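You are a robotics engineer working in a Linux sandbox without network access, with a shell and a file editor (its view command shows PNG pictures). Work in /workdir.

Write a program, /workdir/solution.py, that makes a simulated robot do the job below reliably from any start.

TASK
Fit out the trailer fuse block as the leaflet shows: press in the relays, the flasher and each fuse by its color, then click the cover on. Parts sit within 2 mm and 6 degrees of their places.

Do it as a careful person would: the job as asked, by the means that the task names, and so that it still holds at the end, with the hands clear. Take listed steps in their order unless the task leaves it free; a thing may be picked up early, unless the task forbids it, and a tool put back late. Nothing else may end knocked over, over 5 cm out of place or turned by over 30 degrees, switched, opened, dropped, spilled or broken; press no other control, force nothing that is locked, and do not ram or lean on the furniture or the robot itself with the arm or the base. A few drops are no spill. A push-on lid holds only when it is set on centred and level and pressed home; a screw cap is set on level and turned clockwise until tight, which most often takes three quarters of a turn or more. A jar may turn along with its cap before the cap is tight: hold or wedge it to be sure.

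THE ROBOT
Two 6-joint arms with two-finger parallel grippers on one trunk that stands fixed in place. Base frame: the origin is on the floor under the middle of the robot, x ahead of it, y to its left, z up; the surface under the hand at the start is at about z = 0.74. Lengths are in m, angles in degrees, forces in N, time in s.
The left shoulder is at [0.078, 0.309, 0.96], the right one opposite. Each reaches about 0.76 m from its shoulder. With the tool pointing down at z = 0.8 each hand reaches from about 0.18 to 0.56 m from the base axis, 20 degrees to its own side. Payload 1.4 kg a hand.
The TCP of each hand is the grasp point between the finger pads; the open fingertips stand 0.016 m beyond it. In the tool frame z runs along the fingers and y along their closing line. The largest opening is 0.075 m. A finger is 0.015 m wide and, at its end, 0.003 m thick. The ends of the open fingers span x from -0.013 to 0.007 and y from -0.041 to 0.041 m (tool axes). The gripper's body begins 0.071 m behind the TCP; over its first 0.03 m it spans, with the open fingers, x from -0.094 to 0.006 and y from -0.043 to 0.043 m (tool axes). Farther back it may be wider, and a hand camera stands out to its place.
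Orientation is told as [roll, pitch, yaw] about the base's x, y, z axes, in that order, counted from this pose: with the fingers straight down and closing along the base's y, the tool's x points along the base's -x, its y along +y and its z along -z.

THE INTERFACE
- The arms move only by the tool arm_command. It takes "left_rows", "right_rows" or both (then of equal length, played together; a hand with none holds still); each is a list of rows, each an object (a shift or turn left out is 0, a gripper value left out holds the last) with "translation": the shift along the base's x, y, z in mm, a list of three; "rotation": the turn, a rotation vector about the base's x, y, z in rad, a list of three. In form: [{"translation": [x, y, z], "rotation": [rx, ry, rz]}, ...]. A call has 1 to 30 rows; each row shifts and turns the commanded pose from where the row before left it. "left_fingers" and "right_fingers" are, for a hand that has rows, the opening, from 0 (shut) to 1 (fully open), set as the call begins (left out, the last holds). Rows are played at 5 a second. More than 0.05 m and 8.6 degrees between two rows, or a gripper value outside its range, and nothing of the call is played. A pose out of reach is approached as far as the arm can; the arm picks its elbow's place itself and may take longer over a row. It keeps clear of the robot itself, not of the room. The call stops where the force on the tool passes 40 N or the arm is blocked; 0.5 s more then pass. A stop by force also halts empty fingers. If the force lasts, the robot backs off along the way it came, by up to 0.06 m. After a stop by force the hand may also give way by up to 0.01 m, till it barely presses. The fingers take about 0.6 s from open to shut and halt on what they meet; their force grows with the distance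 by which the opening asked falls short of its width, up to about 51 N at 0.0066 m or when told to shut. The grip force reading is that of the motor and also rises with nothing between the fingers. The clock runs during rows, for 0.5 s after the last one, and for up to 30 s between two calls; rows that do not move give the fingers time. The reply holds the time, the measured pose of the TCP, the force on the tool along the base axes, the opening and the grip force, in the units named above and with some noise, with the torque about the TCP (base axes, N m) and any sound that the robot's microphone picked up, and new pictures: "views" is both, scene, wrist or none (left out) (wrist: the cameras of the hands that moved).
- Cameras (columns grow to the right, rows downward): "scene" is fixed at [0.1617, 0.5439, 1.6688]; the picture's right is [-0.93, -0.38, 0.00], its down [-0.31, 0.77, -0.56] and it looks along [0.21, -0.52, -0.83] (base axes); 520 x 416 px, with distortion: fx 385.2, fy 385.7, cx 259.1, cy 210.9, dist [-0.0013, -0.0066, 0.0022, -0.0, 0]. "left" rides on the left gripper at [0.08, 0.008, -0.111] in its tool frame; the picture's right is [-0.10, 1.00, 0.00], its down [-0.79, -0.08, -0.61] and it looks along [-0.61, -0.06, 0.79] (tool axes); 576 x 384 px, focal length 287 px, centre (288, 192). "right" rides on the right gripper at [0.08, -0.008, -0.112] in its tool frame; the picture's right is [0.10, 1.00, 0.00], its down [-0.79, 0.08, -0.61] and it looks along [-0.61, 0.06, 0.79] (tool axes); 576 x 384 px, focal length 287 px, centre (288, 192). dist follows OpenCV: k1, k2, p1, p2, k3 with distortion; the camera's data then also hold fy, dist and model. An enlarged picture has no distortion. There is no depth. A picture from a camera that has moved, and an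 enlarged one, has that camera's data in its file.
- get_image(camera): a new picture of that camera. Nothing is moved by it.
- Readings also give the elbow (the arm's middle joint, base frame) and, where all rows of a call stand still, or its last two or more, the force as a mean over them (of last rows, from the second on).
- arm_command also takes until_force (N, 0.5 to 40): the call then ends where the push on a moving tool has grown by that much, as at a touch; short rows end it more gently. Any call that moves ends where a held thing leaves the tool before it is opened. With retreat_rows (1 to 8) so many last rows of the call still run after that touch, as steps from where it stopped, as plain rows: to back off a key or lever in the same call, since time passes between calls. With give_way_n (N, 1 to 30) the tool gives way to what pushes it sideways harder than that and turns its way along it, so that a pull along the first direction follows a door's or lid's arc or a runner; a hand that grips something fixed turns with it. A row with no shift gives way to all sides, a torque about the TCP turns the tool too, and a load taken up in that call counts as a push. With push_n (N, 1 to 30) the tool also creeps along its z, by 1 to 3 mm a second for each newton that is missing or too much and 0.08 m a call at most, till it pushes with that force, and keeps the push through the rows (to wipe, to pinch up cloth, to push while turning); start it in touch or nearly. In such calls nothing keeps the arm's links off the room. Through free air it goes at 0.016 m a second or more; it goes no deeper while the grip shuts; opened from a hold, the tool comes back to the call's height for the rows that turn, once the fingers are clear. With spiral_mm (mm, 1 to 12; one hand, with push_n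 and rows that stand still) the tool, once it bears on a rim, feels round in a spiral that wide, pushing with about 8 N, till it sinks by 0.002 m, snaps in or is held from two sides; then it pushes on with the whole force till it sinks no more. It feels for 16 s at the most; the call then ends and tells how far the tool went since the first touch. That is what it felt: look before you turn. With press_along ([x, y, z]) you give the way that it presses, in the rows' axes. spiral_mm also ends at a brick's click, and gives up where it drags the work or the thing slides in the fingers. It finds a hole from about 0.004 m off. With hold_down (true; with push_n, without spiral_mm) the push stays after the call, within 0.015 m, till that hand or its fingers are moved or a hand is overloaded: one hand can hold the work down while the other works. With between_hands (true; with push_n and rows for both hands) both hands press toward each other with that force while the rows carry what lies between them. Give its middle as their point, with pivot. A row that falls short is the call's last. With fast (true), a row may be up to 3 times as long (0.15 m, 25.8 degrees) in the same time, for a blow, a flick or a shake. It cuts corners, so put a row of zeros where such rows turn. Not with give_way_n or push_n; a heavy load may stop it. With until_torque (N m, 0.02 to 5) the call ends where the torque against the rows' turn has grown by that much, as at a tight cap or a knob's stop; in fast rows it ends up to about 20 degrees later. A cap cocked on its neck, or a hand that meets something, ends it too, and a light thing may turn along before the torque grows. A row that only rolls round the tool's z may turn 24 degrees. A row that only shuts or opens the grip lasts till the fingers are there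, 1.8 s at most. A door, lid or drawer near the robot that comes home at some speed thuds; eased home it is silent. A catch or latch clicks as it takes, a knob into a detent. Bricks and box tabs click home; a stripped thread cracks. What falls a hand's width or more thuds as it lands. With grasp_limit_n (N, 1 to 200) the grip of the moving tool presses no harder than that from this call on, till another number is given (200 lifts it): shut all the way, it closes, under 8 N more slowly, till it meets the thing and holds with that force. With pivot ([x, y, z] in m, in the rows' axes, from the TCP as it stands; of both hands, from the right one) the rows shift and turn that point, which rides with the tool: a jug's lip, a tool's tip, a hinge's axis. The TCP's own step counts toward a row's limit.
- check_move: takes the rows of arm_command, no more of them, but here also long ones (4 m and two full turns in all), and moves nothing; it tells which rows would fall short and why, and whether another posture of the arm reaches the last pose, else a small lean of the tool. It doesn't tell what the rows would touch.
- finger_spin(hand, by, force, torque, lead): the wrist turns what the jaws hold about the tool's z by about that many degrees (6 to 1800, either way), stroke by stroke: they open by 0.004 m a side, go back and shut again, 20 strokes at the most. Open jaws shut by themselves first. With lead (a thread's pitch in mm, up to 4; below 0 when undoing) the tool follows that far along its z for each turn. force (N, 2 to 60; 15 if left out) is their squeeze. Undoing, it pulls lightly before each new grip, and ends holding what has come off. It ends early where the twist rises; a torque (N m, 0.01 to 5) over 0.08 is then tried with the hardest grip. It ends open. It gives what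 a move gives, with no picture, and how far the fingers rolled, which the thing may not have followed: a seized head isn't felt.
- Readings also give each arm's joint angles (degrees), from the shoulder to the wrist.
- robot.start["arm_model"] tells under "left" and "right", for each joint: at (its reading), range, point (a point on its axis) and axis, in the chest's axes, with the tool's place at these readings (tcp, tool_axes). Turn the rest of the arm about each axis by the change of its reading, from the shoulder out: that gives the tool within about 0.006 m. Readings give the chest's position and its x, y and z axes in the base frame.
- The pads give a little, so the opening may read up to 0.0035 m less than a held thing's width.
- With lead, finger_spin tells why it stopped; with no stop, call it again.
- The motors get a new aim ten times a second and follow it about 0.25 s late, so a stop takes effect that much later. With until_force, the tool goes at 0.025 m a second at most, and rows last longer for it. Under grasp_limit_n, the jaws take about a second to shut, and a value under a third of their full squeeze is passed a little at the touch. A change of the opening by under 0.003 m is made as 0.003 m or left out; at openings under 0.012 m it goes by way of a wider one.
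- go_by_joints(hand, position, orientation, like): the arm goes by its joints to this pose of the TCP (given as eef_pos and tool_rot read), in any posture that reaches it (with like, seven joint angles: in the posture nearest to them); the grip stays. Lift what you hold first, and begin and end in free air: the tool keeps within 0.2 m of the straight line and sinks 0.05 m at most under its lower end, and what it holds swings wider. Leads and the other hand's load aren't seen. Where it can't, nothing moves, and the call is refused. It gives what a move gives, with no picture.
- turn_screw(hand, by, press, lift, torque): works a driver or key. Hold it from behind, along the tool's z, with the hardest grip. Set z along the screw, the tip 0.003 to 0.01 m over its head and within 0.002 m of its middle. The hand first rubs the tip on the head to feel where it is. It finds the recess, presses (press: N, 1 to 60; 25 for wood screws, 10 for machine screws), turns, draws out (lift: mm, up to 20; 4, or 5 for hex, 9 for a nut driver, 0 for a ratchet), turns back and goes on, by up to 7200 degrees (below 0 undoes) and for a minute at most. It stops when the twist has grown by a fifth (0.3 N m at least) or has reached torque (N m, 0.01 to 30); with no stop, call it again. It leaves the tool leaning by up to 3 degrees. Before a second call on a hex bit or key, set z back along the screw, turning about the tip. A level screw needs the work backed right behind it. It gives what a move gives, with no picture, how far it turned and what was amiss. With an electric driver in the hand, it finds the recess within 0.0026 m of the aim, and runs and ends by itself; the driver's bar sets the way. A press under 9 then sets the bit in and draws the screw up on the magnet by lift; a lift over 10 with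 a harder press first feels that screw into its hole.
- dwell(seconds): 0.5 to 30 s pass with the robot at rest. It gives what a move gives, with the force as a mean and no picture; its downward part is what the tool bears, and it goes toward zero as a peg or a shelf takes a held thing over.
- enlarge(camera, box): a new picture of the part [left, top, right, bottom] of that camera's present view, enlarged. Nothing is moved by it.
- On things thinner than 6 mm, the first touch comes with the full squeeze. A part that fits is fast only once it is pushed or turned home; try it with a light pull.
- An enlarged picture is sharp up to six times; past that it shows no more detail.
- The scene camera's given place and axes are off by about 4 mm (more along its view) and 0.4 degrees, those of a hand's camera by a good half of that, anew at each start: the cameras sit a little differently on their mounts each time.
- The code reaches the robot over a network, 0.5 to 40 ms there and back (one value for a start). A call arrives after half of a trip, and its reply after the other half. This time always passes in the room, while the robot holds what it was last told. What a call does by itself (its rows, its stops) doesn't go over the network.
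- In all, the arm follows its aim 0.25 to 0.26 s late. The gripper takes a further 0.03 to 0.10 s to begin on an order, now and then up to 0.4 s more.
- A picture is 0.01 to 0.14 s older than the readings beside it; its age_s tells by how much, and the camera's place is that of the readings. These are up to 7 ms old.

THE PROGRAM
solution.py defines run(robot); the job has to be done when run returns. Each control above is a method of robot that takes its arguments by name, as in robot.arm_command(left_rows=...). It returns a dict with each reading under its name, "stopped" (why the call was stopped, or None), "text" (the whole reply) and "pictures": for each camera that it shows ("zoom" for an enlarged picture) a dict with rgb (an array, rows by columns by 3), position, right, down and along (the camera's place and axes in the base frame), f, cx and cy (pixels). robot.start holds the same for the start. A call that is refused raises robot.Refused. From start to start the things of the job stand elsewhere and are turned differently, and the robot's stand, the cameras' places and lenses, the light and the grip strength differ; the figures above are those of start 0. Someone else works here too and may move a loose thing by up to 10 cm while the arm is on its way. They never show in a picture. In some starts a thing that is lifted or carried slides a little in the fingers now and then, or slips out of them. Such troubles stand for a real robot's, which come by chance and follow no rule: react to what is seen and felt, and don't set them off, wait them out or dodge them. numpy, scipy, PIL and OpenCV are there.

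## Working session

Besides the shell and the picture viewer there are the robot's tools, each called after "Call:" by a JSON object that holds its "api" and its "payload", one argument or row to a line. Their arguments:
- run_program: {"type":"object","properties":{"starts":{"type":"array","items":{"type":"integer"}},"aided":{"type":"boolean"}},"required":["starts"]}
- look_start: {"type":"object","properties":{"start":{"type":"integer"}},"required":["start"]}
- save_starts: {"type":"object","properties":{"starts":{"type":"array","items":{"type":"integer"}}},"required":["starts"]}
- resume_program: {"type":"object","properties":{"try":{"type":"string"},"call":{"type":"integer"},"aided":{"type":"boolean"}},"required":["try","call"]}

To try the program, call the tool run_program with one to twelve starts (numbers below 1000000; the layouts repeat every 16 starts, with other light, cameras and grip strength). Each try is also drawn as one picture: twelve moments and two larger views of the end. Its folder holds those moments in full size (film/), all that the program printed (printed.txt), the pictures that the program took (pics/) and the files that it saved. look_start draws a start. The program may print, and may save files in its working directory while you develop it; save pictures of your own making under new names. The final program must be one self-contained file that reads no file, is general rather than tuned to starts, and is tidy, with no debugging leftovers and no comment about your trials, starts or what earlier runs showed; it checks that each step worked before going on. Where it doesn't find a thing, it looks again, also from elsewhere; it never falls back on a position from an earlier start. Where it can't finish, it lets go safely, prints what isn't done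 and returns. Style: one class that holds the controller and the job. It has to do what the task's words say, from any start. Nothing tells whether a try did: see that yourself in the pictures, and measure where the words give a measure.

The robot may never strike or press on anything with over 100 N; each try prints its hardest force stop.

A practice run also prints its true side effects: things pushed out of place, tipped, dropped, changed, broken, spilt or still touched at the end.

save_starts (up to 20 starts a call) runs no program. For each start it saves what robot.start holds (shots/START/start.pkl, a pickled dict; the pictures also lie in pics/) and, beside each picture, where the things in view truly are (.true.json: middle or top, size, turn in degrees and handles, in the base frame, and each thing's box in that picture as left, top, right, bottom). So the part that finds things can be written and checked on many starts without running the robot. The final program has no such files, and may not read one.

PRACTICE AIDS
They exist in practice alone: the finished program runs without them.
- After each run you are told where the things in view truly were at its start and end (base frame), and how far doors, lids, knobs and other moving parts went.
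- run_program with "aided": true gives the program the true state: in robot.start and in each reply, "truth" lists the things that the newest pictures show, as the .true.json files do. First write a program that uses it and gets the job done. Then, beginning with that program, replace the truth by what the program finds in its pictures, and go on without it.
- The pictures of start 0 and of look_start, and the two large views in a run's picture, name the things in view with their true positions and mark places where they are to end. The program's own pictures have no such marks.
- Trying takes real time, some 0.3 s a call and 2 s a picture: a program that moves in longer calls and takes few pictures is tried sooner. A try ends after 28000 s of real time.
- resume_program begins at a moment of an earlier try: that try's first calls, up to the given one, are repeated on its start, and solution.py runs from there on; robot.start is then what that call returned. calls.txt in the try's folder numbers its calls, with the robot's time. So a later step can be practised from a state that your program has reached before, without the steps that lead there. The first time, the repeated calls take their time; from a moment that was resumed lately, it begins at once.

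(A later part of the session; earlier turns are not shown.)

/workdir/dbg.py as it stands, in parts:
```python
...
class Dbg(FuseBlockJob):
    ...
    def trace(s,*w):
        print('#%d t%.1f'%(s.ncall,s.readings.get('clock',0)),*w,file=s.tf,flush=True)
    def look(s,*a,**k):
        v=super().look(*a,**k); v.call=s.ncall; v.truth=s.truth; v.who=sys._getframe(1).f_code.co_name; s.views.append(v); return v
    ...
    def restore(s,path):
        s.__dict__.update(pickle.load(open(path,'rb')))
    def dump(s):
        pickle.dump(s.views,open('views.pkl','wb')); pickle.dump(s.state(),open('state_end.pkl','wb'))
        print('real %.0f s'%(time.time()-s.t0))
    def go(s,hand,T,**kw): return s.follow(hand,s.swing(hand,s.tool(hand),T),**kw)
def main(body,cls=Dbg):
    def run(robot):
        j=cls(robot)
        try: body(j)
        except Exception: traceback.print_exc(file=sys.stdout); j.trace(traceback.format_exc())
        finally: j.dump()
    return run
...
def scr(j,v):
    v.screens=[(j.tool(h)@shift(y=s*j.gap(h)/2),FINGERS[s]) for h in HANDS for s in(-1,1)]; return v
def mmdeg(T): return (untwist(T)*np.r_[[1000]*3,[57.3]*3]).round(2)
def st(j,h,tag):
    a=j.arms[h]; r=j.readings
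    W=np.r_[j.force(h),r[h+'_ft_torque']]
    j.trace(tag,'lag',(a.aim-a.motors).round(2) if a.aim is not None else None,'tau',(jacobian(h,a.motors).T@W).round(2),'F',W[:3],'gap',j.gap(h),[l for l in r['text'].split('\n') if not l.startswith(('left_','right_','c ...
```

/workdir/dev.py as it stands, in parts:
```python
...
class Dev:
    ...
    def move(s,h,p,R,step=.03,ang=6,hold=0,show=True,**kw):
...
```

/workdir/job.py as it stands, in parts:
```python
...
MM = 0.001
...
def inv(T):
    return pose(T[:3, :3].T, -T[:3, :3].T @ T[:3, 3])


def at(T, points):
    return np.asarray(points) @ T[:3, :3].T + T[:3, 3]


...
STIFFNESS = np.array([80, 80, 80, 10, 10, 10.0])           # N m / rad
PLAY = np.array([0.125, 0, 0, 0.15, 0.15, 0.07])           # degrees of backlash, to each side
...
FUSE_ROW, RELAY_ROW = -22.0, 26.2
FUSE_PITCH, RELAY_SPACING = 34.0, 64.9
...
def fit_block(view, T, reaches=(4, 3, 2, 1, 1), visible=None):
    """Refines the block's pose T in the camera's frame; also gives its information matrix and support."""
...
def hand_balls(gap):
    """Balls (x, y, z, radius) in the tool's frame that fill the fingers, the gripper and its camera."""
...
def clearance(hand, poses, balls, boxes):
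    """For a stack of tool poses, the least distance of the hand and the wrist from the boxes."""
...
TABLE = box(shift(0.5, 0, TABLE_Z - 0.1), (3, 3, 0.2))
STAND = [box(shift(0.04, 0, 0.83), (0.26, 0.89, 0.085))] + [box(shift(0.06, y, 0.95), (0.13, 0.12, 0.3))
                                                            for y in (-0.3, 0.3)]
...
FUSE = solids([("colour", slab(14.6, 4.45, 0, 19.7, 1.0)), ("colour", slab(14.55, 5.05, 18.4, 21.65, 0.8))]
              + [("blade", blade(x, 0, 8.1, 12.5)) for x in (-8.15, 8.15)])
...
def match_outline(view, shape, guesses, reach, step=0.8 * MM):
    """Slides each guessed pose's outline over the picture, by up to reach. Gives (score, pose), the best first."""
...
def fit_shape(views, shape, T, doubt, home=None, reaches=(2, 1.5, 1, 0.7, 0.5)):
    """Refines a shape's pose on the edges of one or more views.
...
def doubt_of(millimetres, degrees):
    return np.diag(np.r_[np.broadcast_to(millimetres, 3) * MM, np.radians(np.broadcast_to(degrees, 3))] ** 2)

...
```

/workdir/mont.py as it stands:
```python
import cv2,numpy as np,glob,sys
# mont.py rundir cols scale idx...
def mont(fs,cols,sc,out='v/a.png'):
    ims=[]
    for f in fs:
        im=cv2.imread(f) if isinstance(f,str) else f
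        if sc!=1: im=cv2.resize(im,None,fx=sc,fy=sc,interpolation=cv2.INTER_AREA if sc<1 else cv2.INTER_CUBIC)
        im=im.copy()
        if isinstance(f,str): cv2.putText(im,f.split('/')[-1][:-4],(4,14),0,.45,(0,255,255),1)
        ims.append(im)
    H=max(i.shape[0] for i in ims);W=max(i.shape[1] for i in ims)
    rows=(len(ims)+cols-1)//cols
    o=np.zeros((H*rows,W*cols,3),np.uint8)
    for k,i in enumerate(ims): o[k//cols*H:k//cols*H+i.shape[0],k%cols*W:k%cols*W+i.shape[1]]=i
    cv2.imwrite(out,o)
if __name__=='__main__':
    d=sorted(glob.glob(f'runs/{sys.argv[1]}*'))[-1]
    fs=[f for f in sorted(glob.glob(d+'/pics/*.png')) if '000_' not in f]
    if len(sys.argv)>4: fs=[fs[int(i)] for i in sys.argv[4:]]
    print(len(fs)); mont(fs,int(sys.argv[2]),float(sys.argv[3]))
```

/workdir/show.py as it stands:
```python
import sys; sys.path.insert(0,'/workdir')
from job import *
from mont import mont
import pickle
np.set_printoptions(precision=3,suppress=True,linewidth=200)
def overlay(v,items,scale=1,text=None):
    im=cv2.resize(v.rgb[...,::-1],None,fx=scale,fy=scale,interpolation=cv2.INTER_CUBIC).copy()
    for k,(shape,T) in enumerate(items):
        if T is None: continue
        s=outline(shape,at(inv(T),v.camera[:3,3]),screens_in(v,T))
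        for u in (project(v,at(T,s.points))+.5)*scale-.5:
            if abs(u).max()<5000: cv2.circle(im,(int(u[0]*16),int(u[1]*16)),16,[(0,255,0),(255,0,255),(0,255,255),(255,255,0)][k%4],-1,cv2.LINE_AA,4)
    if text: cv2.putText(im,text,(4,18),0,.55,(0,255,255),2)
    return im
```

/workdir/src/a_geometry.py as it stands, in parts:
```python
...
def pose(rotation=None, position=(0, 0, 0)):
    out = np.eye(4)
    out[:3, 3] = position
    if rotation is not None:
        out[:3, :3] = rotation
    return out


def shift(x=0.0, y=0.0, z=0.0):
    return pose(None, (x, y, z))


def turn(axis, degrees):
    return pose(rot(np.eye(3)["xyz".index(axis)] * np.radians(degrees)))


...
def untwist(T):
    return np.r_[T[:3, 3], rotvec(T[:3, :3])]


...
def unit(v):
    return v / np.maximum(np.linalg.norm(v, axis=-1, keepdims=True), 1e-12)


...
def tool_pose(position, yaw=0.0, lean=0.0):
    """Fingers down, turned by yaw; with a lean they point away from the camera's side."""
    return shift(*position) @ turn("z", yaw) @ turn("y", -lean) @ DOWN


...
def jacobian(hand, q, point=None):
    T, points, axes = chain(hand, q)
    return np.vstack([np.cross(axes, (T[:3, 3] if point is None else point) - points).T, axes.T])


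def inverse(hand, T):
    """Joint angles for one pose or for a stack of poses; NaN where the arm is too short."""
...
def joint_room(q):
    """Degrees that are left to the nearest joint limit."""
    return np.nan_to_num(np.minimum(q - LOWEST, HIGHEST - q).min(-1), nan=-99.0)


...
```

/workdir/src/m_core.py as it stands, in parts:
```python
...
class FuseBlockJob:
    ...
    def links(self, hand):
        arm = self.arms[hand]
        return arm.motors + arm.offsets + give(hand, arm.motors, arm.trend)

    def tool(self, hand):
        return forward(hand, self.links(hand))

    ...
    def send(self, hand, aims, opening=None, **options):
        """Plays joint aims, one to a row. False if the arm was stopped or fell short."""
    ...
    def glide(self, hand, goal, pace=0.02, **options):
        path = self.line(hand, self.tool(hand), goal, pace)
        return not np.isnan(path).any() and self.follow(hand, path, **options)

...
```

```bash
cd /workdir; cat runs/011_start3/trace.txt | sed 's/lag.*F \[/F [/' | awk '/tip/{printf "\n%s",$0;next}{$1="";$2="";printf " %s",$0}' | cut -c1-200; python3 - <<'E'
from show import *
V=[v for v in pickle.load(open('runs/011_start3/views.pkl','rb')) if v.who=='body']
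mont([overlay(v,[])[:,120:460] for v in V],8,.62)
E
```

```text
#3 t93.8 F 22 tip [ -9.13   0.03 -12.46  -0.17   5.     0.2 ]   F [-2.2 -0.2 24.1] gap 0.0079 []
#5 t94.8 F 28 tip [-17.93  -0.13 -11.79   0.33   4.29   0.32]   F [-0.2 -1.4 30.7] gap 0.0079 []
#7 t95.8 F 34 tip [-17.33   0.07 -11.86  -0.02   4.37  -0.49]   F [-0.4 -1.3 38.7] gap 0.0079 []   stopped right stopped in row 2 (right hand): the force on the tool passed its limit at 41 N (the read
#9 t97.0 F 37 tip [ -0.07  -0.02 -12.67   0.07  -0.14   0.03]   F [-1.3 0.3 6.6] gap 0.0079 ['stops so far: 1, the hardest at 41 N', 'stopped in row 2 (right hand): the force on the tool passed its li
#13 t98.7 F 10 tip [ -0.07  -0.01 -12.64   0.06  -0.35   0.02]   F [ 1.2 -0.5 16.2] gap 0.0079 ['stops so far: 1, the hardest at 41 N']
#15 t99.7 F 0 tip [ -0.05   0.   -12.66   0.08  -0.34   0.02]   F [-0.7 0.3 3.5] gap 0.0079 ['stops so far: 1, the hardest at 41 N']
#18 t100.7 F -2 tip [ -0.01  -0.01 -12.48   0.09  -0.34   0.02]   F [ 0.3 0.5 -1.6] gap 0.0079 ['stops so far: 1, the hardest at 41 N']
#20 t101.7 F -4 tip [-0.05 -0.01 -9.35  0.1  -0.45  0.03]   F [-1.4 -0.4 -1.9] gap 0.0079 ['stops so far: 1, the hardest at 41 N']
#22 t102.8 F -7 tip [ 8.84  0.9   4.51  0.25 -2.17  0.01]   F [ 0.5 -0.4 -0.2] gap 0.0089 ['stops so far: 1, the hardest at 41 N']
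#32 t108.0 TRIAL 0 1.0 tip [ 2.36  0.3   1.87 -0.14 -0.67 -0.1 ]
#34 t109.0 tip [ 2.01  0.   -0.56 -0.44 -0.49 -0.03]   F [-0.8 -0.5 0. ] gap 0.0079 ['stops so far: 1, the hardest at 41 N']
#35 t109.9 tip [ 1.84 -0.1  -4.42 -0.5  -0.24 -0.04]   F [-2.1 -1.8 1.4] gap 0.0079 ['stops so far: 1, the hardest at 41 N']
#46 t114.9 TRIAL 0 -1.6 tip [ 1.3  -0.48  0.85  0.03 -0.37  0.38]
#48 t115.9 tip [ 1.98 -0.12 -1.07  0.11 -0.32  0.5 ]   F [-1.9 -0.1 1.1] gap 0.0079 ['stops so far: 1, the hardest at 41 N']
#49 t116.9 tip [ 1.98 -0.55 -3.99  0.1  -0.17  0.45]   F [-1.2 1. 0.7] gap 0.0079 ['stops so far: 1, the hardest at 41 N']
#50 t117.8 tip [ 2.06 -0.31 -5.16  0.15 -0.12  0.46]   F [-1.5 0.5 -0.5] gap 0.0079 ['stops so far: 1, the hardest at 41 N']
#61 t122.8 TRIAL 0 2.2 tip [ 0.97  2.47  4.74 -0.19 -0.34  0.15]
#63 t123.8 tip [ 1.22  2.3   4.71 -0.14 -0.38  0.11]   F [-1.4 0. 8.7] gap 0.0079 ['stops so far: 1, the hardest at 41 N']
#64 t124.7 tip [ 1.27  2.3   4.61 -0.14 -0.38  0.11]   F [-1.5 0.2 10.5] gap 0.0079 ['stops so far: 1, the hardest at 41 N']
#65 t125.6 tip [ 1.51  2.33  4.58 -0.13 -0.43  0.11]   F [-1.4 0.6 13.3] gap 0.0079 ['stops so far: 1, the hardest at 41 N']
#66 t126.6 tip [ 1.11  2.29  4.23 -0.14 -0.38  0.11]   F [-3.3 0.9 14.8] gap 0.0079 ['stops so far: 1, the hardest at 41 N']
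#77 t131.8 TRIAL 1.5 0 tip [ 4.1   0.38  4.35  0.19 -0.38  0.04]
#79 t132.8 tip [ 1.67 -0.08 -2.48  0.06  0.25  0.01]   F [0.3 0.5 1.5] gap 0.0079 ['stops so far: 1, the hardest at 41 N']
#80 t133.8 tip [ 1.79  0.21 -4.59  0.06  0.15  0.06]   F [ 0.3 -0.9 1.4] gap 0.0079 ['stops so far: 1, the hardest at 41 N']
#91 t139.0 TRIAL -2.2 0 tip [ 0.83  0.2   1.84 -0.05 -0.65  0.02]
#93 t140.0 tip [ 1.49  0.53 -1.03  0.14 -0.69  0.02]   F [0.8 0.7 1. ] gap 0.0079 ['stops so far: 1, the hardest at 41 N']
#94 t141.0 tip [ 1.68  0.49 -3.45  0.15 -0.79 -0.03]   F [0.4 0.4 0.8] gap 0.0079 ['stops so far: 1, the hardest at 41 N']
#95 t141.9 tip [ 1.53  0.25 -6.31  0.14 -0.69 -0.08]   F [ 0.4 -0.1 1.1] gap 0.0079 ['stops so far: 1, the hardest at 41 N']
#106 t146.9 TRIAL 3 0 tip [ 1.4  -0.24 -0.4   0.03  0.31 -0.16]
#108 t147.9 tip [ 2.02 -0.16 -2.8   0.03  0.36 -0.16]   F [-1.4 0.3 0.5] gap 0.0079 ['stops so far: 1, the hardest at 41 N']
#109 t148.9 tip [ 1.98 -0.26 -5.22  0.03  0.36 -0.16]   F [-0.2 0.1 1.2] gap 0.0079 ['stops so far: 1, the hardest at 41 N']
#120 t154.2 TRIAL -3.5 0 tip [-3.92  0.72  4.68  0.05 -0.04  0.15]
#122 t155.2 tip [-3.92  0.72  4.58  0.05 -0.04  0.15]   F [-2.1 -0.3 7.8] gap 0.0079 ['stops so far: 1, the hardest at 41 N']
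#123 t156.2 tip [-3.63  0.65  4.55  0.06 -0.09  0.15]   F [-2.4 0.8 10.2] gap 0.0079 ['stops so far: 1, the hardest at 41 N']
#124 t157.1 tip [-3.78  0.68  4.15  0.05 -0.04  0.15]   F [-2.7 -0.6 11.4] gap 0.0079 ['stops so far: 1, the hardest at 41 N']
#125 t158.0 tip [-3.78  0.69  4.05  0.04 -0.04  0.2 ]   F [-2.9 0.4 14.5] gap 0.0079 ['stops so far: 1, the hardest at 41 N']
```

View /workdir/v/a.png

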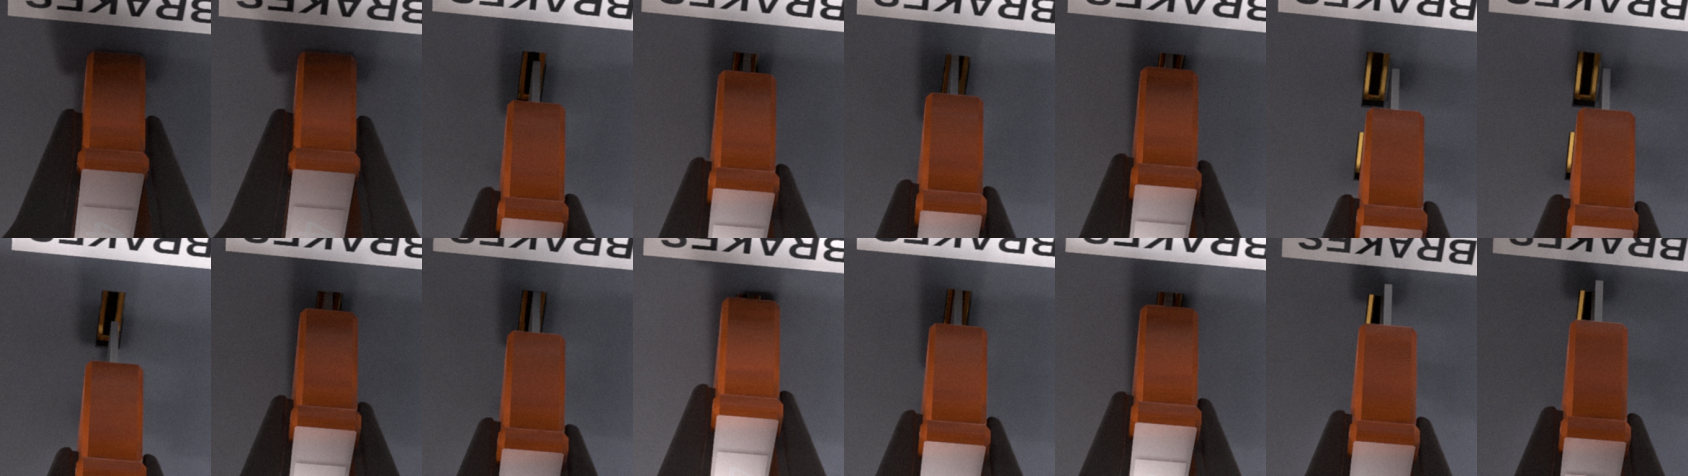

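```bash
cd /workdir; cat > solution.py <<'E'
import sys; sys.path.insert(0,'/workdir')
from dbg import *
h='right'
def step(j,goal,learn=True,least=.07):
    a=j.arms[h]; d=inverse(h,goal)-j.links(h); way=np.sign(d)*(abs(d)>least)
    slack=PLAY*(way-a.trend)*abs(way)*[1,0,0,0,.5,1]
    aim=np.where(way!=0,a.motors+d+slack+np.where(way>0,*a.friction[::-1]),a.aim)
    m0=a.motors; ok=j.send(h,[aim])
    if learn and ok:
        for k in np.flatnonzero((a.motors-m0)*way>.12):
            s=int(way[k]>0); a.friction[s,k]+=.5*(aim[k]-a.motors[k]-a.friction[s,k])
    return ok
def body(j):
    j.restore('/workdir/runs/009_start3/state_end.pkl'); a=j.arms[h]
    a.friction=np.array([[-0.48, -1.4, -0.93, -1.52, -0.77, -0.83], [0.52, 0.76, 1.42, 1.0, 0.75, 0.68]])
    held=inv(tool_pose((0,0,.0235),0,15)@shift(x=.002))
    v=scr(j,j.look(h,at(j.tool(h)@held,[0,0,.004]),4))
    f=match_outline(v,FUSE,[j.tool(h)@held],.006)
    fit=fit_shape([v],FUSE,f[0][1],doubt_of((2,.5,2),(1,1.5,1)))
    held=inv(j.tool(h))@fit.pose
    def see():
        v=scr(j,j.look(h,at(j.block,[-.022,-.017,0]),1.7)); b=fit_block(v,inv(v.camera)@j.block); B=v.camera@b.pose
        j.block=B
        return j.block@shift(FUSE_ROW*MM,-.5*FUSE_PITCH*MM,0)
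    def tip(S): return mmdeg(inv(S)@j.tool(h)@held@shift(z=-.0125))
    def push(F):
        J=jacobian(h,a.motors,at(j.tool(h)@held,[0,0,-.0125]))
        dq=np.degrees(np.linalg.solve(J,np.r_[0,0,-MM,0,0,0]))*np.sign(F)
        return j.send(h,[a.motors+np.degrees(-J[2]*F/STIFFNESS)+np.clip(abs(dq)/.01,0,1)*np.where(dq>0,*a.friction[::-1])]*2)
    S=see()
    j.glide(h,S@shift(0,0,.0125+.022)@inv(held),.01)
    for z in(16,11,7,3,0,-3,-6):
        if z in(16,7,3): S=see()
        step(j,S@shift(0,0,.0125+z*MM)@inv(held)); j.trace('tip',z,tip(S)); st(j,h,'  ')
    for F in(2,4,6,9,12,16,20,25,30,0,-1,-2,-3,-4,-6,-8,-10,-13,-16,-20):
        ok=push(F); j.trace('F',F,'tip',tip(S)); st(j,h,'   ')
        if F in(4,30,0,-3,-6): scr(j,j.look(h,S[:3,3],6))
        if tip(S)[2]>-3: break
    scr(j,j.look(h,S[:3,3],6))
run=main(body)
E
python3 - <<'E'
from show import *
V=[v for v in pickle.load(open('runs/011_start3/views.pkl','rb')) if v.who=='see'][:5]
B=pickle.load(open('runs/010_start3/state_end.pkl','rb'))['block']
out=[]
for v in V:
    b=fit_block(v,inv(v.camera)@B); print(b.support,b.slots,untwist(inv(B)@v.camera@b.pose)*1000, v.tool[:3,3])
    out.append(overlay(v,[]))
mont(out,3,1,'v/b.png')
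E
```

```text
232 130 [-0.027  0.113  2.741  0.891  0.212 -1.269] [ 0.423 -0.267  0.8  ]
232 130 [-3.589 -0.469 -1.664 -0.431 10.238 -1.84 ] [ 0.419 -0.268  0.795]
32 32 [  7.559   0.468  -4.785  -0.568 -51.759  39.837] [ 0.416 -0.268  0.791]
34 34 [  7.729   0.382  -5.143   0.996 -51.344  40.169] [ 0.416 -0.268  0.79 ]
233 130 [-0.258  0.04   1.323 -0.212 -0.704 -1.55 ] [ 0.422 -0.267  0.798]
```

Call:
{"api": "resume_program", "payload": {
  "try": "009_start3",
  "call": 50,
  "aided": true
}}

```text
start 3: the program ran to its end; ended at 68 s after 15 calls; force stops 0; side effects: fuse jack is still touched; picture: runs/012_start3/film.png
truly, at the start (base frame, m): maxi fuse middle [0.382, -0.115, 0.744], turned -8.0 degrees; maxi fuse middle [0.257, 0.098, 0.744], turned 33.0 degrees; maxi fuse middle [0.254, -0.113, 0.744], turned -154.0 degrees; maxi fuse middle [0.315, -0.021, 0.763], turned -90.0 degrees; maxi fuse middle [0.235, -0.041, 0.744], turned -65.0 degrees; maxi fuse middle [0.289, -0.264, 0.744], turned -60.0 degrees; cube relay middle [0.37, 0.074, 0.754], turned -163.0 degrees; cube relay middle [0.383, 0.012, 0.754], turned 22.0 degrees; flasher can middle [0.479, -0.034, 0.755], turned -22.0 degrees; fuse cover middle [0.364, -0.535, 0.776], turned 104.0 degrees; fuse leaflet middle [0.665, -0.033, 0.873], turned -96.0 degrees
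truly, at the end (base frame, m): maxi fuse middle [0.382, -0.115, 0.744], turned -8.0 degrees; maxi fuse middle [0.257, 0.098, 0.744], turned 33.0 degrees; maxi fuse middle [0.428, -0.297, 0.79], turned -90.0 degrees; maxi fuse middle [0.235, -0.041, 0.744], turned -65.0 degrees; cube relay middle [0.37, 0.074, 0.754], turned -163.0 degrees; cube relay middle [0.383, 0.012, 0.754], turned 22.0 degrees; flasher can middle [0.479, -0.034, 0.755], turned -22.0 degrees; fuse cover middle [0.364, -0.535, 0.776], turned 104.0 degrees; motor leaflet middle [0.666, -0.5, 0.873], turned 90.0 degrees; fuse leaflet middle [0.665, -0.033, 0.873], turned -96.0 degrees
real 23 s
```

```bash
cd /workdir; cat runs/012_start3/trace.txt | sed 's/lag.*F \[/F [/' | awk '/tip/{printf "\n%s",$0;next}{$1="";$2="";printf " %s",$0}' | cut -c1-200; python3 - <<'E'
from show import *
V=[v for v in pickle.load(open('runs/012_start3/views.pkl','rb')) if v.who=='body']
mont([overlay(v,[])[:,120:460] for v in V],8,.62)
mont(['v/a.png','v/b.png'],1,.9)
E
```

```text
#5 t63.1 tip 16 [-0.63  0.54 16.34  0.22 -0.05  0.17]   F [-0.5 -0.1 0.7] gap 0.0082 []
#6 t63.8 tip 11 [ 0.48  1.83 10.52  0.25 -0.05  0.3 ]   F [-0.1 -0.7 0.8] gap 0.0082 []
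#8 t64.6 tip 7 [ 0.05 -0.41  6.81 -0.18 -0.08  0.1 ]   F [ 0.4 -1.1 1.6] gap 0.0082 []
#10 t65.4 tip 3 [ 0.41 -0.57  2.58 -0.19 -0.05  0.  ]   F [0. 0.7 0.9] gap 0.0082 []
#11 t66.1 tip 0 [ 0.29 -0.28  0.92 -0.13 -0.25  0.01]   F [-0.5 -0.9 0.9] gap 0.0082 []
#12 t66.8 tip -3 [ 0.62 -0.28  0.26 -0.13 -0.3   0.01]   F [-0.8 -1.6 2.8] gap 0.0082 []
#13 t67.5 tip -6 [-0.15 -0.07 -1.15 -0.1  -0.2   0.02]   F [-0.3 -1.6 3.4] gap 0.0082 []
#14 t68.4 F 2 tip [-0.78 -0.22 -1.73 -0.14 -0.15  0.04]   F [-0.1 -0.5 3.9] gap 0.0079 []
```

View /workdir/v/a.png

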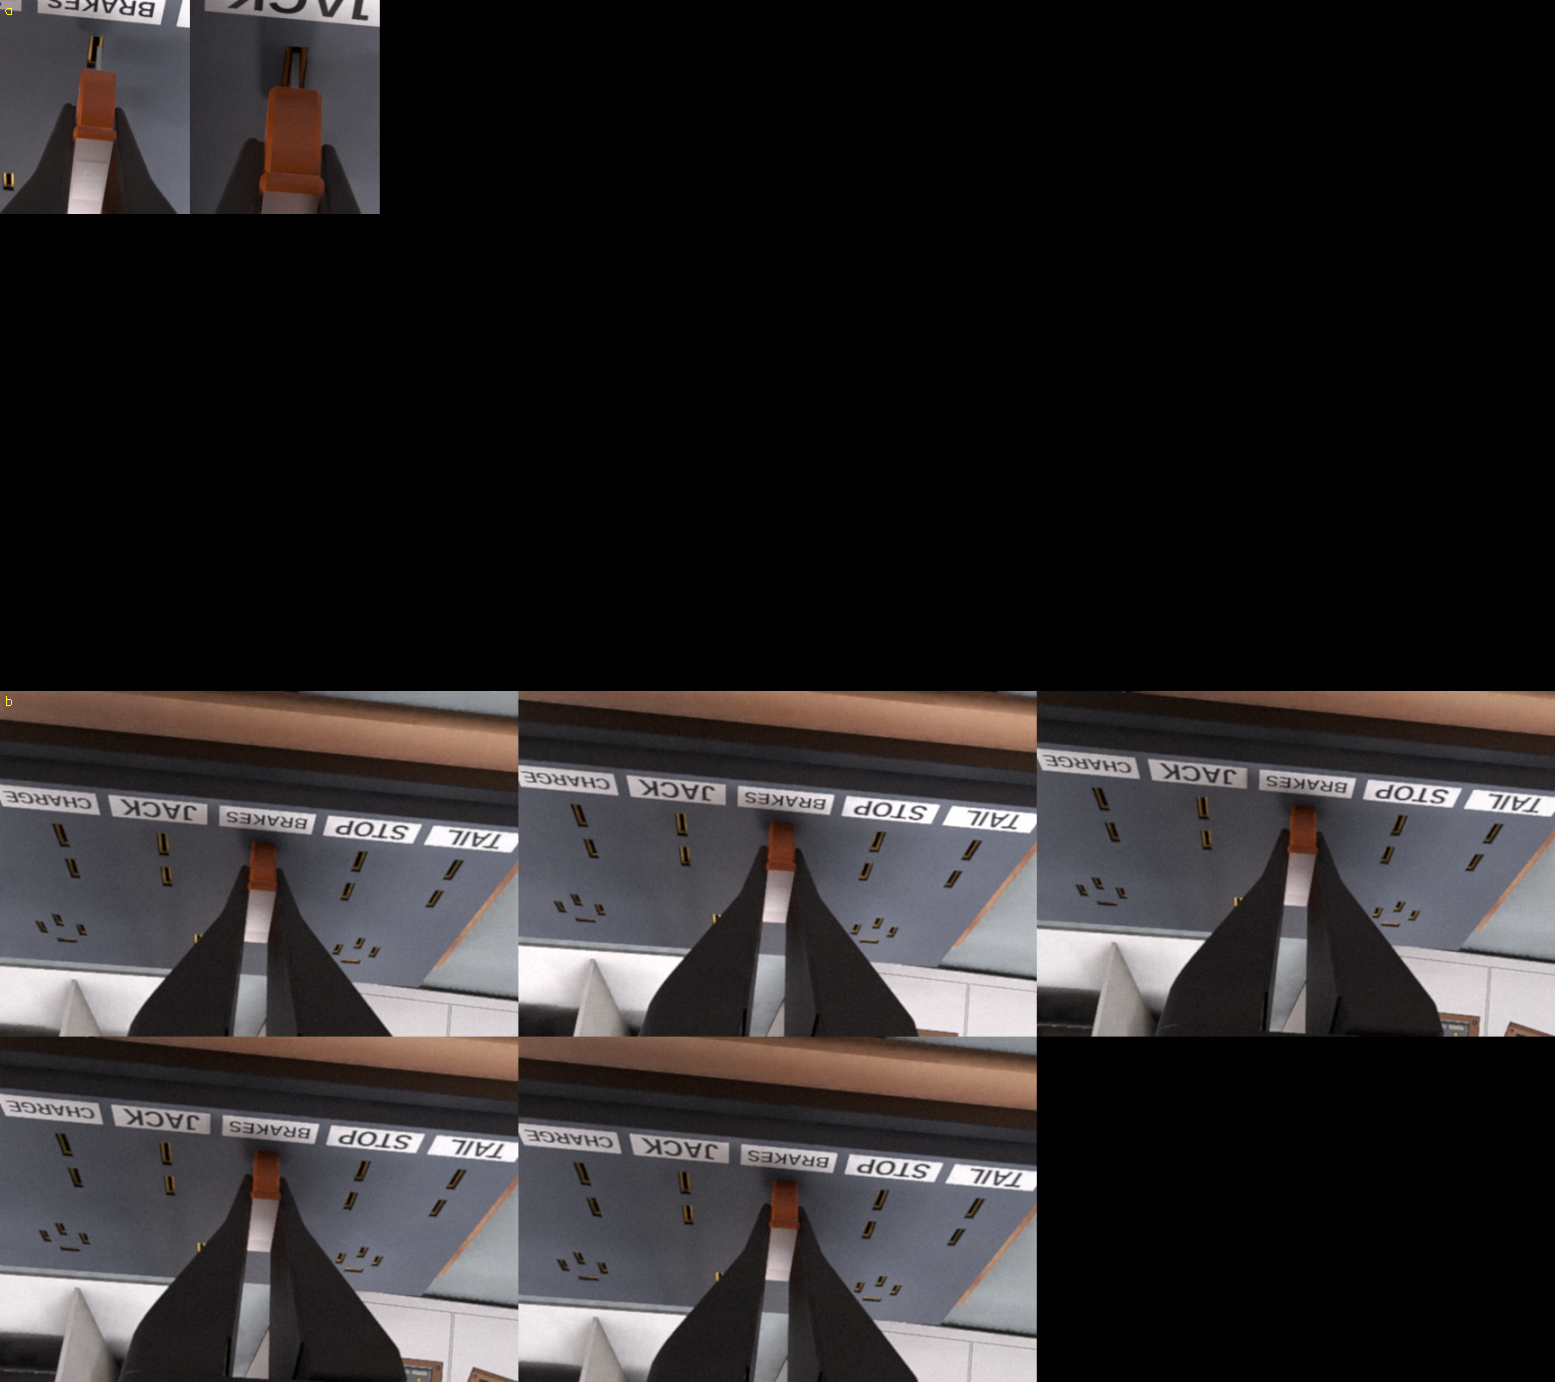

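```bash
cd /workdir; sed -i 's/if tip(S)\[2\]>-3: break/if F<0 and tip(S)[2]>3: break/; s/for F in(2,4,6,9,12,16,20,25,30,0/for F in(2,4,6,8,10,12,14,16,20,25,30,0/; s/if F in(4,30,0,-3,-6)/if F in(4,10,16,30,0,-6,-13)/' solution.py
```

```text
(no output)
```

Call:
{"api": "resume_program", "payload": {
  "try": "009_start3",
  "call": 50,
  "aided": true
}}

```text
start 3: the program ran to its end; ended at 87 s after 42 calls; force stops 0; side effects: fuse jack is still touched; picture: runs/013_start3/film.png
truly, at the start (base frame, m): maxi fuse middle [0.382, -0.115, 0.744], turned -8.0 degrees; maxi fuse middle [0.257, 0.098, 0.744], turned 33.0 degrees; maxi fuse middle [0.254, -0.113, 0.744], turned -154.0 degrees; maxi fuse middle [0.315, -0.021, 0.763], turned -90.0 degrees; maxi fuse middle [0.235, -0.041, 0.744], turned -65.0 degrees; maxi fuse middle [0.289, -0.264, 0.744], turned -60.0 degrees; cube relay middle [0.37, 0.074, 0.754], turned -163.0 degrees; cube relay middle [0.383, 0.012, 0.754], turned 22.0 degrees; flasher can middle [0.479, -0.034, 0.755], turned -22.0 degrees; fuse cover middle [0.364, -0.535, 0.776], turned 104.0 degrees; fuse leaflet middle [0.665, -0.033, 0.873], turned -96.0 degrees
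truly, at the end (base frame, m): maxi fuse middle [0.382, -0.115, 0.744], turned -8.0 degrees; maxi fuse middle [0.257, 0.098, 0.744], turned 33.0 degrees; maxi fuse middle [0.466, -0.297, 0.829], turned -90.0 degrees; maxi fuse middle [0.235, -0.041, 0.744], turned -65.0 degrees; cube relay middle [0.37, 0.074, 0.754], turned -163.0 degrees; cube relay middle [0.383, 0.012, 0.754], turned 22.0 degrees; flasher can middle [0.479, -0.034, 0.755], turned -22.0 degrees; fuse cover middle [0.364, -0.535, 0.776], turned 104.0 degrees; motor leaflet middle [0.666, -0.5, 0.873], turned 90.0 degrees; fuse leaflet middle [0.665, -0.033, 0.873], turned -96.0 degrees; motor manifold middle [0.88, -0.28, 0.777], turned 90.0 degrees
real 73 s
```

```bash
cd /workdir; cat runs/013_start3/trace.txt | sed 's/lag.*F \[/F [/' | awk '/tip/{printf "\n%s",$0;next}{$1="";$2="";printf " %s",$0}' | cut -c1-200; python3 - <<'E'
from show import *
V=[v for v in pickle.load(open('runs/013_start3/views.pkl','rb')) if v.who=='body']
mont([overlay(v,[])[:,120:460] for v in V[1:]],8,.62)
E
```

```text
#5 t63.1 tip 16 [-0.88  0.49 15.96  0.33 -0.09  0.  ]   F [-0.5 0. 0.6] gap 0.0082 []
#6 t63.9 tip 11 [ 0.7   1.99 11.98  0.27 -0.38  0.29]   F [-0.2 -0.6 0.9] gap 0.0082 []
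#8 t64.8 tip 7 [ 0.01 -0.48  6.85 -0.24 -0.14  0.1 ]   F [-0.1 -0.9 1.7] gap 0.0079 []
#10 t65.6 tip 3 [-0.56 -0.89  2.2  -0.1   0.21  0.01]   F [-0.2 1.5 0.8] gap 0.0079 []
#11 t66.3 tip 0 [ 0.51 -0.3   1.71 -0.06  0.01  0.04]   F [-0.8 -0.9 1.6] gap 0.0079 []
#12 t67.0 tip -3 [ 0.09 -0.05  1.13 -0.04  0.01  0.05]   F [-1.1 -1.4 3.3] gap 0.0079 []
#13 t67.8 tip -6 [-0.64 -0.05 -0.7  -0.04 -0.09  0.05]   F [-1.3 -1.4 6.6] gap 0.0079 []
#14 t68.7 F 2 tip [-1.17 -0.25 -1.27 -0.02 -0.04  0.05]   F [-0.6 -0.8 6.5] gap 0.0079 []
#15 t69.6 F 4 tip [-1.44 -0.67 -3.6  -0.02 -0.19 -0.05]   F [ 0. -0.4 4.3] gap 0.0079 []
#17 t70.5 F 6 tip [-1.43 -0.42 -4.74 -0.07 -0.39  0.04]   F [-0.9 -0.5 8.7] gap 0.0079 []
#18 t71.4 F 8 tip [-1.75 -0.26 -5.77 -0.02 -0.39  0.05]   F [ 0.1 -0.9 11.1] gap 0.0079 []
#19 t72.4 F 10 tip [-1.78 -0.61 -6.65  0.02 -0.49 -0.04]   F [ 0.2 -0.3 14. ] gap 0.0079 []
#21 t73.3 F 12 tip [ -2.11  -0.69 -10.79  -0.02  -0.6   -0.05]   F [ 1.7 0.2 13.9] gap 0.0079 ['heard: snap']
#22 t74.2 F 14 tip [ -2.13  -0.69 -11.32  -0.02  -0.6   -0.05]   F [-0.5 0. 17.8] gap 0.0079 []
#23 t75.2 F 16 tip [ -2.31  -0.52 -11.43   0.02  -0.55  -0.03]   F [-1.2 -0.3 21.5] gap 0.0079 []
#25 t76.1 F 20 tip [ -3.69  -0.5  -12.33   0.03  -0.35   0.02]   F [ 0. 0.6 24.7] gap 0.0079 []
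#26 t77.0 F 25 tip [ -7.36  -0.09 -16.83  -0.     0.44   0.01]   F [ 0.3 -0.3 27.7] gap 0.0079 []
#27 t77.9 F 30 tip [ -8.12  -0.52 -17.62  -0.02   0.59  -0.01]   F [ 0. -0.7 33.1] gap 0.0079 []
#29 t79.1 F 0 tip [-1.08 -0.47 -9.89 -0.01 -0.79 -0.06]   F [-1.5 0.1 5.4] gap 0.0079 []
#31 t80.0 F -1 tip [-0.57  0.07 -8.81  0.04 -0.89  0.  ]   F [-0.5 -0.1 -4.8] gap 0.0079 []
#32 t80.9 F -2 tip [-0.36  0.18 -8.4   0.04 -0.94  0.05]   F [-0.9 -0.6 -8.1] gap 0.0079 []
#33 t81.8 F -3 tip [-0.24  0.18 -8.3   0.04 -0.99  0.05]   F [-0.1 -0.5 -8.4] gap 0.0079 []
#34 t82.8 F -4 tip [-0.14  0.28 -8.2   0.04 -0.99  0.05]   F [ 0.8 -1.4 -9.1] gap 0.0079 []
#35 t83.7 F -6 tip [ 0.33 -0.19 -7.9   0.04 -1.04 -0.05]   F [-0.1 0.5 -9.4] gap 0.0079 []
#37 t84.6 F -8 tip [ 0.21  0.18 -7.77  0.04 -1.04  0.  ]   F [ -0.1 0. -10.4] gap 0.0079 []
#38 t85.6 F -10 tip [ 0.37 -0.   -7.41 -0.05 -1.09  0.03]   F [ -0.7 0.2 -10.6] gap 0.0079 []
#39 t86.5 F -13 tip [ 0.79  0.   -5.07 -0.05 -1.24  0.03]   F [ -1.4 -0.4 -11.4] gap 0.0079 []
#41 t87.4 F -16 tip [39.84  0.47 39.97  0.01 -9.88  0.02]   F [-0.4 0. -1.4] gap 0.0079 ['heard: pop']
```

View /workdir/v/a.png

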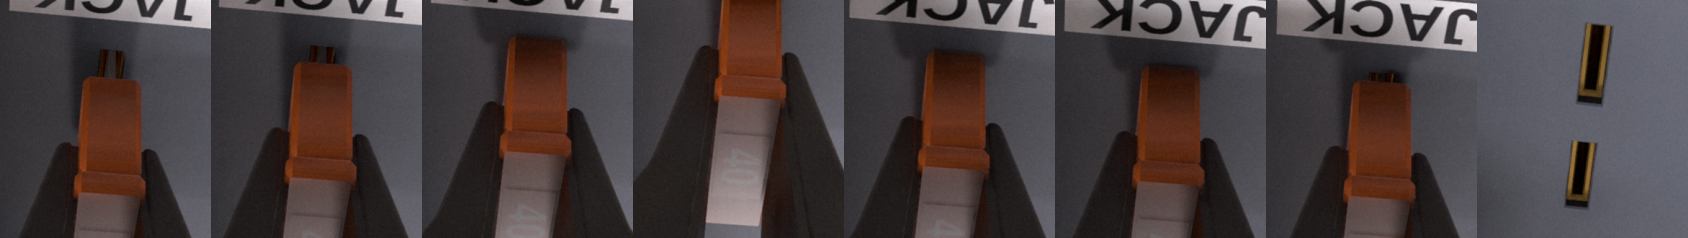

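```bash
cd /workdir
cat > t10.py <<'E'
from show import *
from dbg import mmdeg
out=[]
held=inv(tool_pose((0,0,.0235),0,15)@shift(x=.002))
for r,i in(('009_start3',1),('010_start3',0),('013_start3',0)):
    v=[v for v in pickle.load(open(f'runs/{r}/views.pkl','rb')) if v.who=='body'][i]
    T0=v.tool@held
    f=match_outline(v,FUSE,[T0],.006)
    fit=fit_shape([v],FUSE,f[0][1],doubt_of((2,.5,2),(1,1.5,1)))
    print(mmdeg(inv(T0)@f[0][1]),mmdeg(inv(T0)@fit.pose),fit.quality)
    rng=np.random.default_rng(0)
    fs=[fit_shape([v],FUSE,match_outline(v,FUSE,[T0@turn('y',p)@shift(*(unit(at(inv(T0),v.camera[:3,3]))*d*MM))],.006)[0][1],doubt_of((4,2,4),(1,4,1))) for p in(-6,-3,0,3,6) for d in(-4,0,4)]
    fs.sort(key=lambda f:-f.quality)
    for f in fs[:5]: print('   ',mmdeg(inv(T0)@f.pose),f.quality)
    out+=[overlay(v,[(FUSE,fit.pose),(FUSE,fs[0].pose)],2.2)[:,380:880]]
mont(out,3,1)
E
python3 t10.py
```

```text
[2.37 0.31 3.16 0.   0.   0.  ] [ 2.24  0.17  3.33  0.72 -0.3   0.29] 0.4362880962522109
    [ 6.09  0.11  0.53  1.12 -6.15  0.34] 0.5519501492103858
    [-2.17  0.49  9.88 -0.81 -8.2  -0.38] 0.5444951278422274
    [ 5.17 -0.02  0.93  1.11 -1.82  0.24] 0.5137499600277716
    [ 4.12 -0.    1.57  1.14 -0.85  0.28] 0.5043477939917314
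    [ 2.84 -0.43  2.51  0.58 -0.36  0.1 ] 0.49794025830739336
[ 2.44 -0.48  3.18  0.    0.    0.  ] [ 2.34 -0.74  2.91 -0.29 -0.14  0.16] 0.5738886122531789
    [ 7.85  0.71 -5.4   0.48  8.9   0.48] 0.705168024298948
    [ 6.05  0.57 -1.75  0.26  2.74  0.39] 0.6018200918160852
    [ 4.16 -0.62  0.79 -0.39  0.29 -0.07] 0.582336137962425
    [ 1.89 -0.86  3.59 -0.22 -0.74 -0.01] 0.5777628233147247
    [ 0.92 -1.32  5.02  0.77 -3.22 -0.68] 0.5680873142963977
[ 2.44 -0.48  3.18  0.    0.    0.  ] [ 2.31 -0.74  2.9  -0.28 -0.12  0.17] 0.5792000315328899
    [ 7.86  0.7  -5.47  0.54  8.97  0.48] 0.6959381527140419
    [ 6.02  0.56 -1.73  0.26  2.72  0.38] 0.6004009440687665
    [ 1.99 -0.83  3.54 -0.25 -0.77  0.03] 0.5816386032950036
    [ 1.8  -0.78  2.87 -0.3   1.73 -0.02] 0.5700860571070927
    [ 4.06 -0.63  0.83 -0.39  0.37 -0.09] 0.5696495954667472
```

View /workdir/v/a.png

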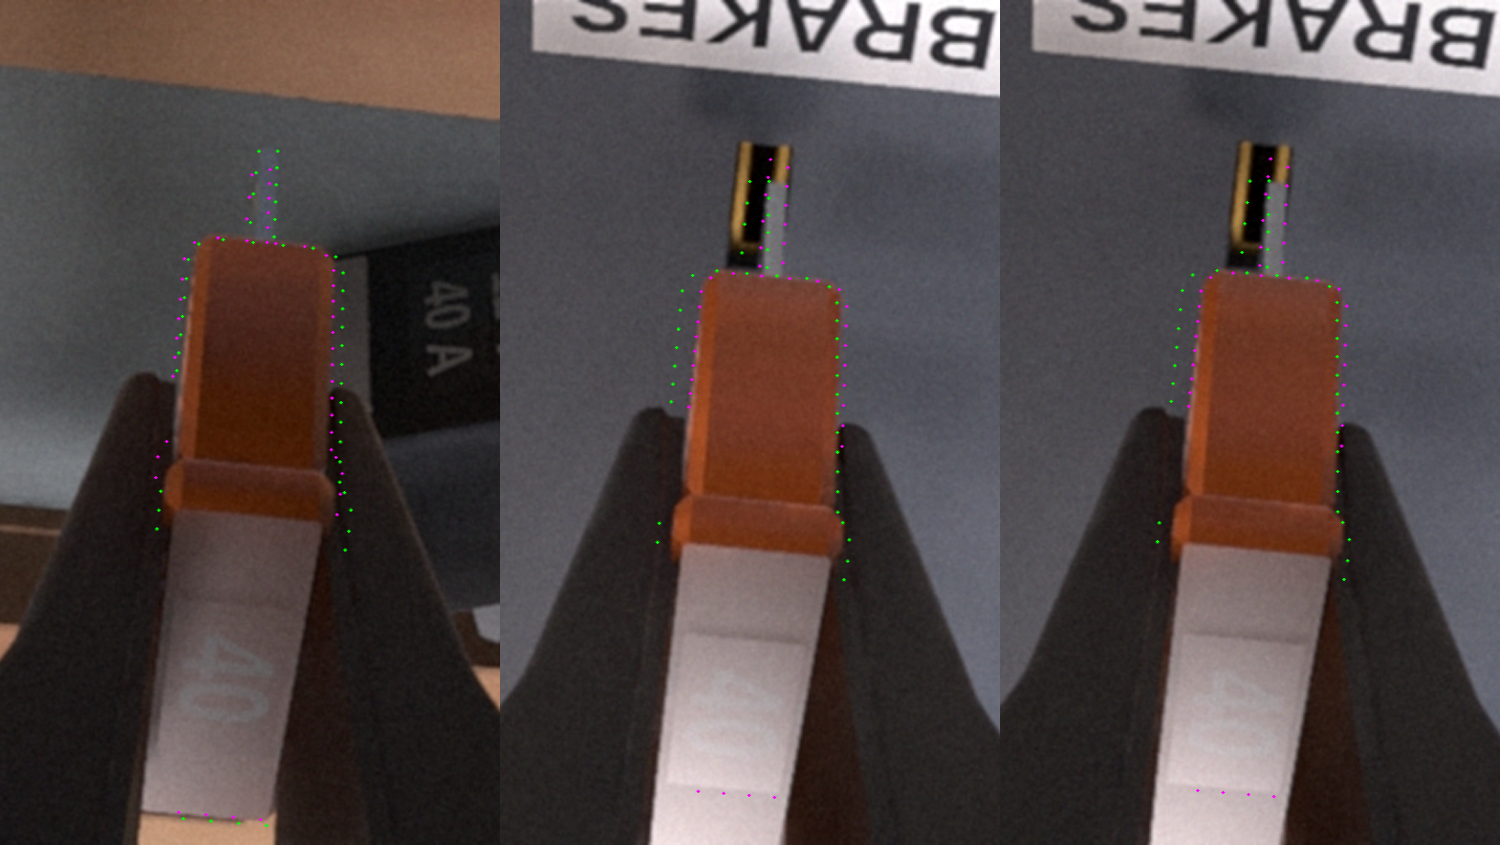

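```bash
cd /workdir; cat > t11.py <<'E'
from show import *
# part frame: z to head. giver approaches from side s*y, camera side toward head
def giver(s,lean,zc=.007,deep=.003):
    # tool z = -s*y ; tool x = +z
    R=np.c_[[0,0,1.],np.cross([0,-s,0.],[0,0,1.]),[0,-s,0.]]
    return pose(R,(0,-s*deep,zc))@turn('y',lean)@shift(.0007,0,-.016)
def taker(lean,tip=.009): return tool_pose((0,0,tip),0,lean)@shift(.0007,0,-.016)
Rs=Rotation.random(20000,random_state=0).as_matrix()
for s in(1,-1):
  for gl in(-20,0,20):
   for tl in(15,):
    best=[]
    for P in itertools.product((.28,.34,.40,.46),(-.1,-.05,0,.05,.1),(.80,.86)):
        H=np.tile(np.eye(4),(len(Rs),1,1));H[:,:3,:3]=Rs;H[:,:3,3]=P
        L,R=H@giver(s,gl),H@taker(tl)
        ok=(L[:,2,2]<-.05)&(R[:,2,2]<-.05); L,R,H=L[ok],R[ok],H[ok]
        ql,qr=inverse('left',L),inverse('right',R)
        m=np.minimum(joint_room(ql),joint_room(qr))
        for k in np.argsort(-m)[:60]:
            if m[k]>0 and clearance('left',L[k:k+1],hand_balls(.04),[TABLE]+STAND)>.02 and clearance('right',R[k:k+1],hand_balls(.04),[TABLE]+STAND)>.02:
                best.append((m[k],P,ql[k].round(),qr[k].round(),L[k,:3,2].round(2),R[k,:3,2].round(2))); break
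    best.sort(key=lambda b:-b[0])
    print(s,gl,tl,len(best))
    for b in best[:3]: print('    ',round(b[0]),*b[1:])
print(giver(1,20)[:3,2])
E
python3 t11.py
```

```text
1 -20 15 40
     49 (0.46, 0.05, 0.8) [16. 50. 84. 39. 55. 67.] [ 45.  35. 116. -20. 113.  68.] [-0.05 -0.59 -0.81] [ 0.76  0.21 -0.61]
     49 (0.46, 0.05, 0.86) [15. 36. 98. 24. 51. 65.] [ 51.  29. 119. -26. 128.  59.] [ 0.12 -0.68 -0.72] [ 0.9   0.12 -0.42]
     49 (0.46, 0, 0.86) [21. 42. 87. 31. 52. 67.] [ 46.  23. 126. -24. 127.  62.] [ 0.03 -0.68 -0.74] [ 0.89  0.06 -0.46]
1 0 15 40
     45 (0.46, 0.1, 0.86) [ 9. 37. 94. 40. 54. 73.] [ 42.  34. 120. -40.  92.  62.] [ 0.04 -0.6  -0.8 ] [ 0.71  0.58 -0.4 ]
     44 (0.46, 0.1, 0.8) [ 8. 50. 88. 41. 49. 74.] [ 40.  42. 113. -31.  87.  63.] [-0.07 -0.65 -0.76] [ 0.61  0.57 -0.55]
     43 (0.4, 0.1, 0.86) [  8.  28. 114.  26.  45.  63.] [ 55.  28. 129. -43. 117.  59.] [ 0.05 -0.72 -0.69] [ 0.84  0.41 -0.37]
1 20 15 35
     37 (0.4, 0.1, 0.8) [ 7. 52. 95. 48. 39. 71.] [ 41.  39. 125. -43.  79.  74.] [-0.25 -0.75 -0.61] [ 0.51  0.69 -0.52]
     37 (0.34, 0.1, 0.86) [  8.  34. 113.  47.  39.  72.] [ 48.  21. 136. -35.  85.  77.] [-0.25 -0.75 -0.61] [ 0.51  0.69 -0.52]
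     36 (0.4, 0.1, 0.86) [  8.  36. 101.  46.  46.  77.] [ 40.  33. 131. -52.  77.  73.] [-0.14 -0.68 -0.72] [ 0.55  0.75 -0.36]
-1 -20 15 35
     44 (0.34, 0.05, 0.8) [ 20.  44. 100.  42.  46.  38.] [ 68.  34. 111.  12. 118. -71.] [-0.3  -0.63 -0.72] [ 0.56  0.14 -0.82]
     44 (0.34, 0, 0.8) [26. 46. 96. 37. 46. 47.] [ 65.  27. 124.   5. 116. -74.] [-0.3  -0.63 -0.72] [ 0.56  0.14 -0.82]
     43 (0.34, 0.1, 0.8) [ 11.  40. 108.  39.  45.  34.] [ 70.  40. 100.  16. 117. -75.] [-0.23 -0.67 -0.71] [ 0.55  0.18 -0.82]
-1 0 15 35
     35 (0.34, 0.05, 0.8) [18. 53. 91. 53. 40. 36.] [ 66.  28. 127. -11. 111. -83.] [-0.42 -0.67 -0.61] [ 0.55  0.35 -0.76]
     34 (0.28, 0, 0.86) [ 28.  39. 103.  50.  36.  59.] [ 64.   0. 139.   6.  97. -81.] [-0.48 -0.66 -0.58] [ 0.36  0.45 -0.82]
     34 (0.28, 0.05, 0.86) [ 22.  32. 110.  54.  45.  66.] [ 61.   4. 141.  -9.  83. -84.] [-0.44 -0.59 -0.68] [ 0.23  0.66 -0.72]
-1 20 15 34
     28 (0.28, 0.1, 0.86) [  9.  33. 119.  57.  38.  79.] [ 47.  19. 136. -25.  42. -90.] [-0.42 -0.73 -0.53] [-0.19  0.88 -0.44]
     26 (0.34, 0.1, 0.8) [11. 51. 95. 61. 49. 62.] [ 50.  39. 140. -62.  64. -87.] [-0.46 -0.58 -0.67] [ 0.18  0.89 -0.41]
     26 (0.28, 0.05, 0.86) [ 19.  42. 105.  62.  35.  61.] [ 56.   5. 149. -26.  73. -85.] [-0.54 -0.68 -0.51] [ 0.18  0.79 -0.59]
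[ 0.    -0.94   0.342]
```

```bash
cd /workdir
cat > solution.py <<'E'
import sys; sys.path.insert(0,'/workdir')
from dbg import *
def body(j):
    j.go('left',tool_pose((.16,.56,.98),65)); j.go('right',tool_pose((.14,-.56,.98),-70))
    r=j.robot.get_image(camera='scene'); P=[r['pictures']['scene']]; p=P[0]
    C=pose(np.c_[p['right'],p['down'],p['along']],p['position'])
    def uv(X): c=at(inv(C),X); return c[:2]/c[2]*p['f']+[p['cx'],p['cy']]
    def zoom(X,z):
        b=(np.array([520,416])/z).astype(int); c=np.clip(uv(X)-b/2,0,np.array([520,416])-b).astype(int)
        r=j.robot.enlarge(camera='scene',box=[int(v) for v in(*c,*(c+b))]); return r['pictures']['zoom']
    for X in((.4,.22,.74),(.4,-.1,.74),(.43,-.45,.74)): P.append(zoom(X,3))
    T=[t for t in j.truth if t['name'] in('cube relay','flasher can','fuse cover')]
    T=[t for t in r['truth'] if t['name'] in('cube relay','flasher can')]+[t for t in r['truth'] if t['name']=='maxi fuse'][:2]
    for t in T: P.append(zoom(t['centre'],6))
    pickle.dump((P,r['truth'],T),open('scene.pkl','wb'))
run=main(body)
E
```

```text
(no output)
```

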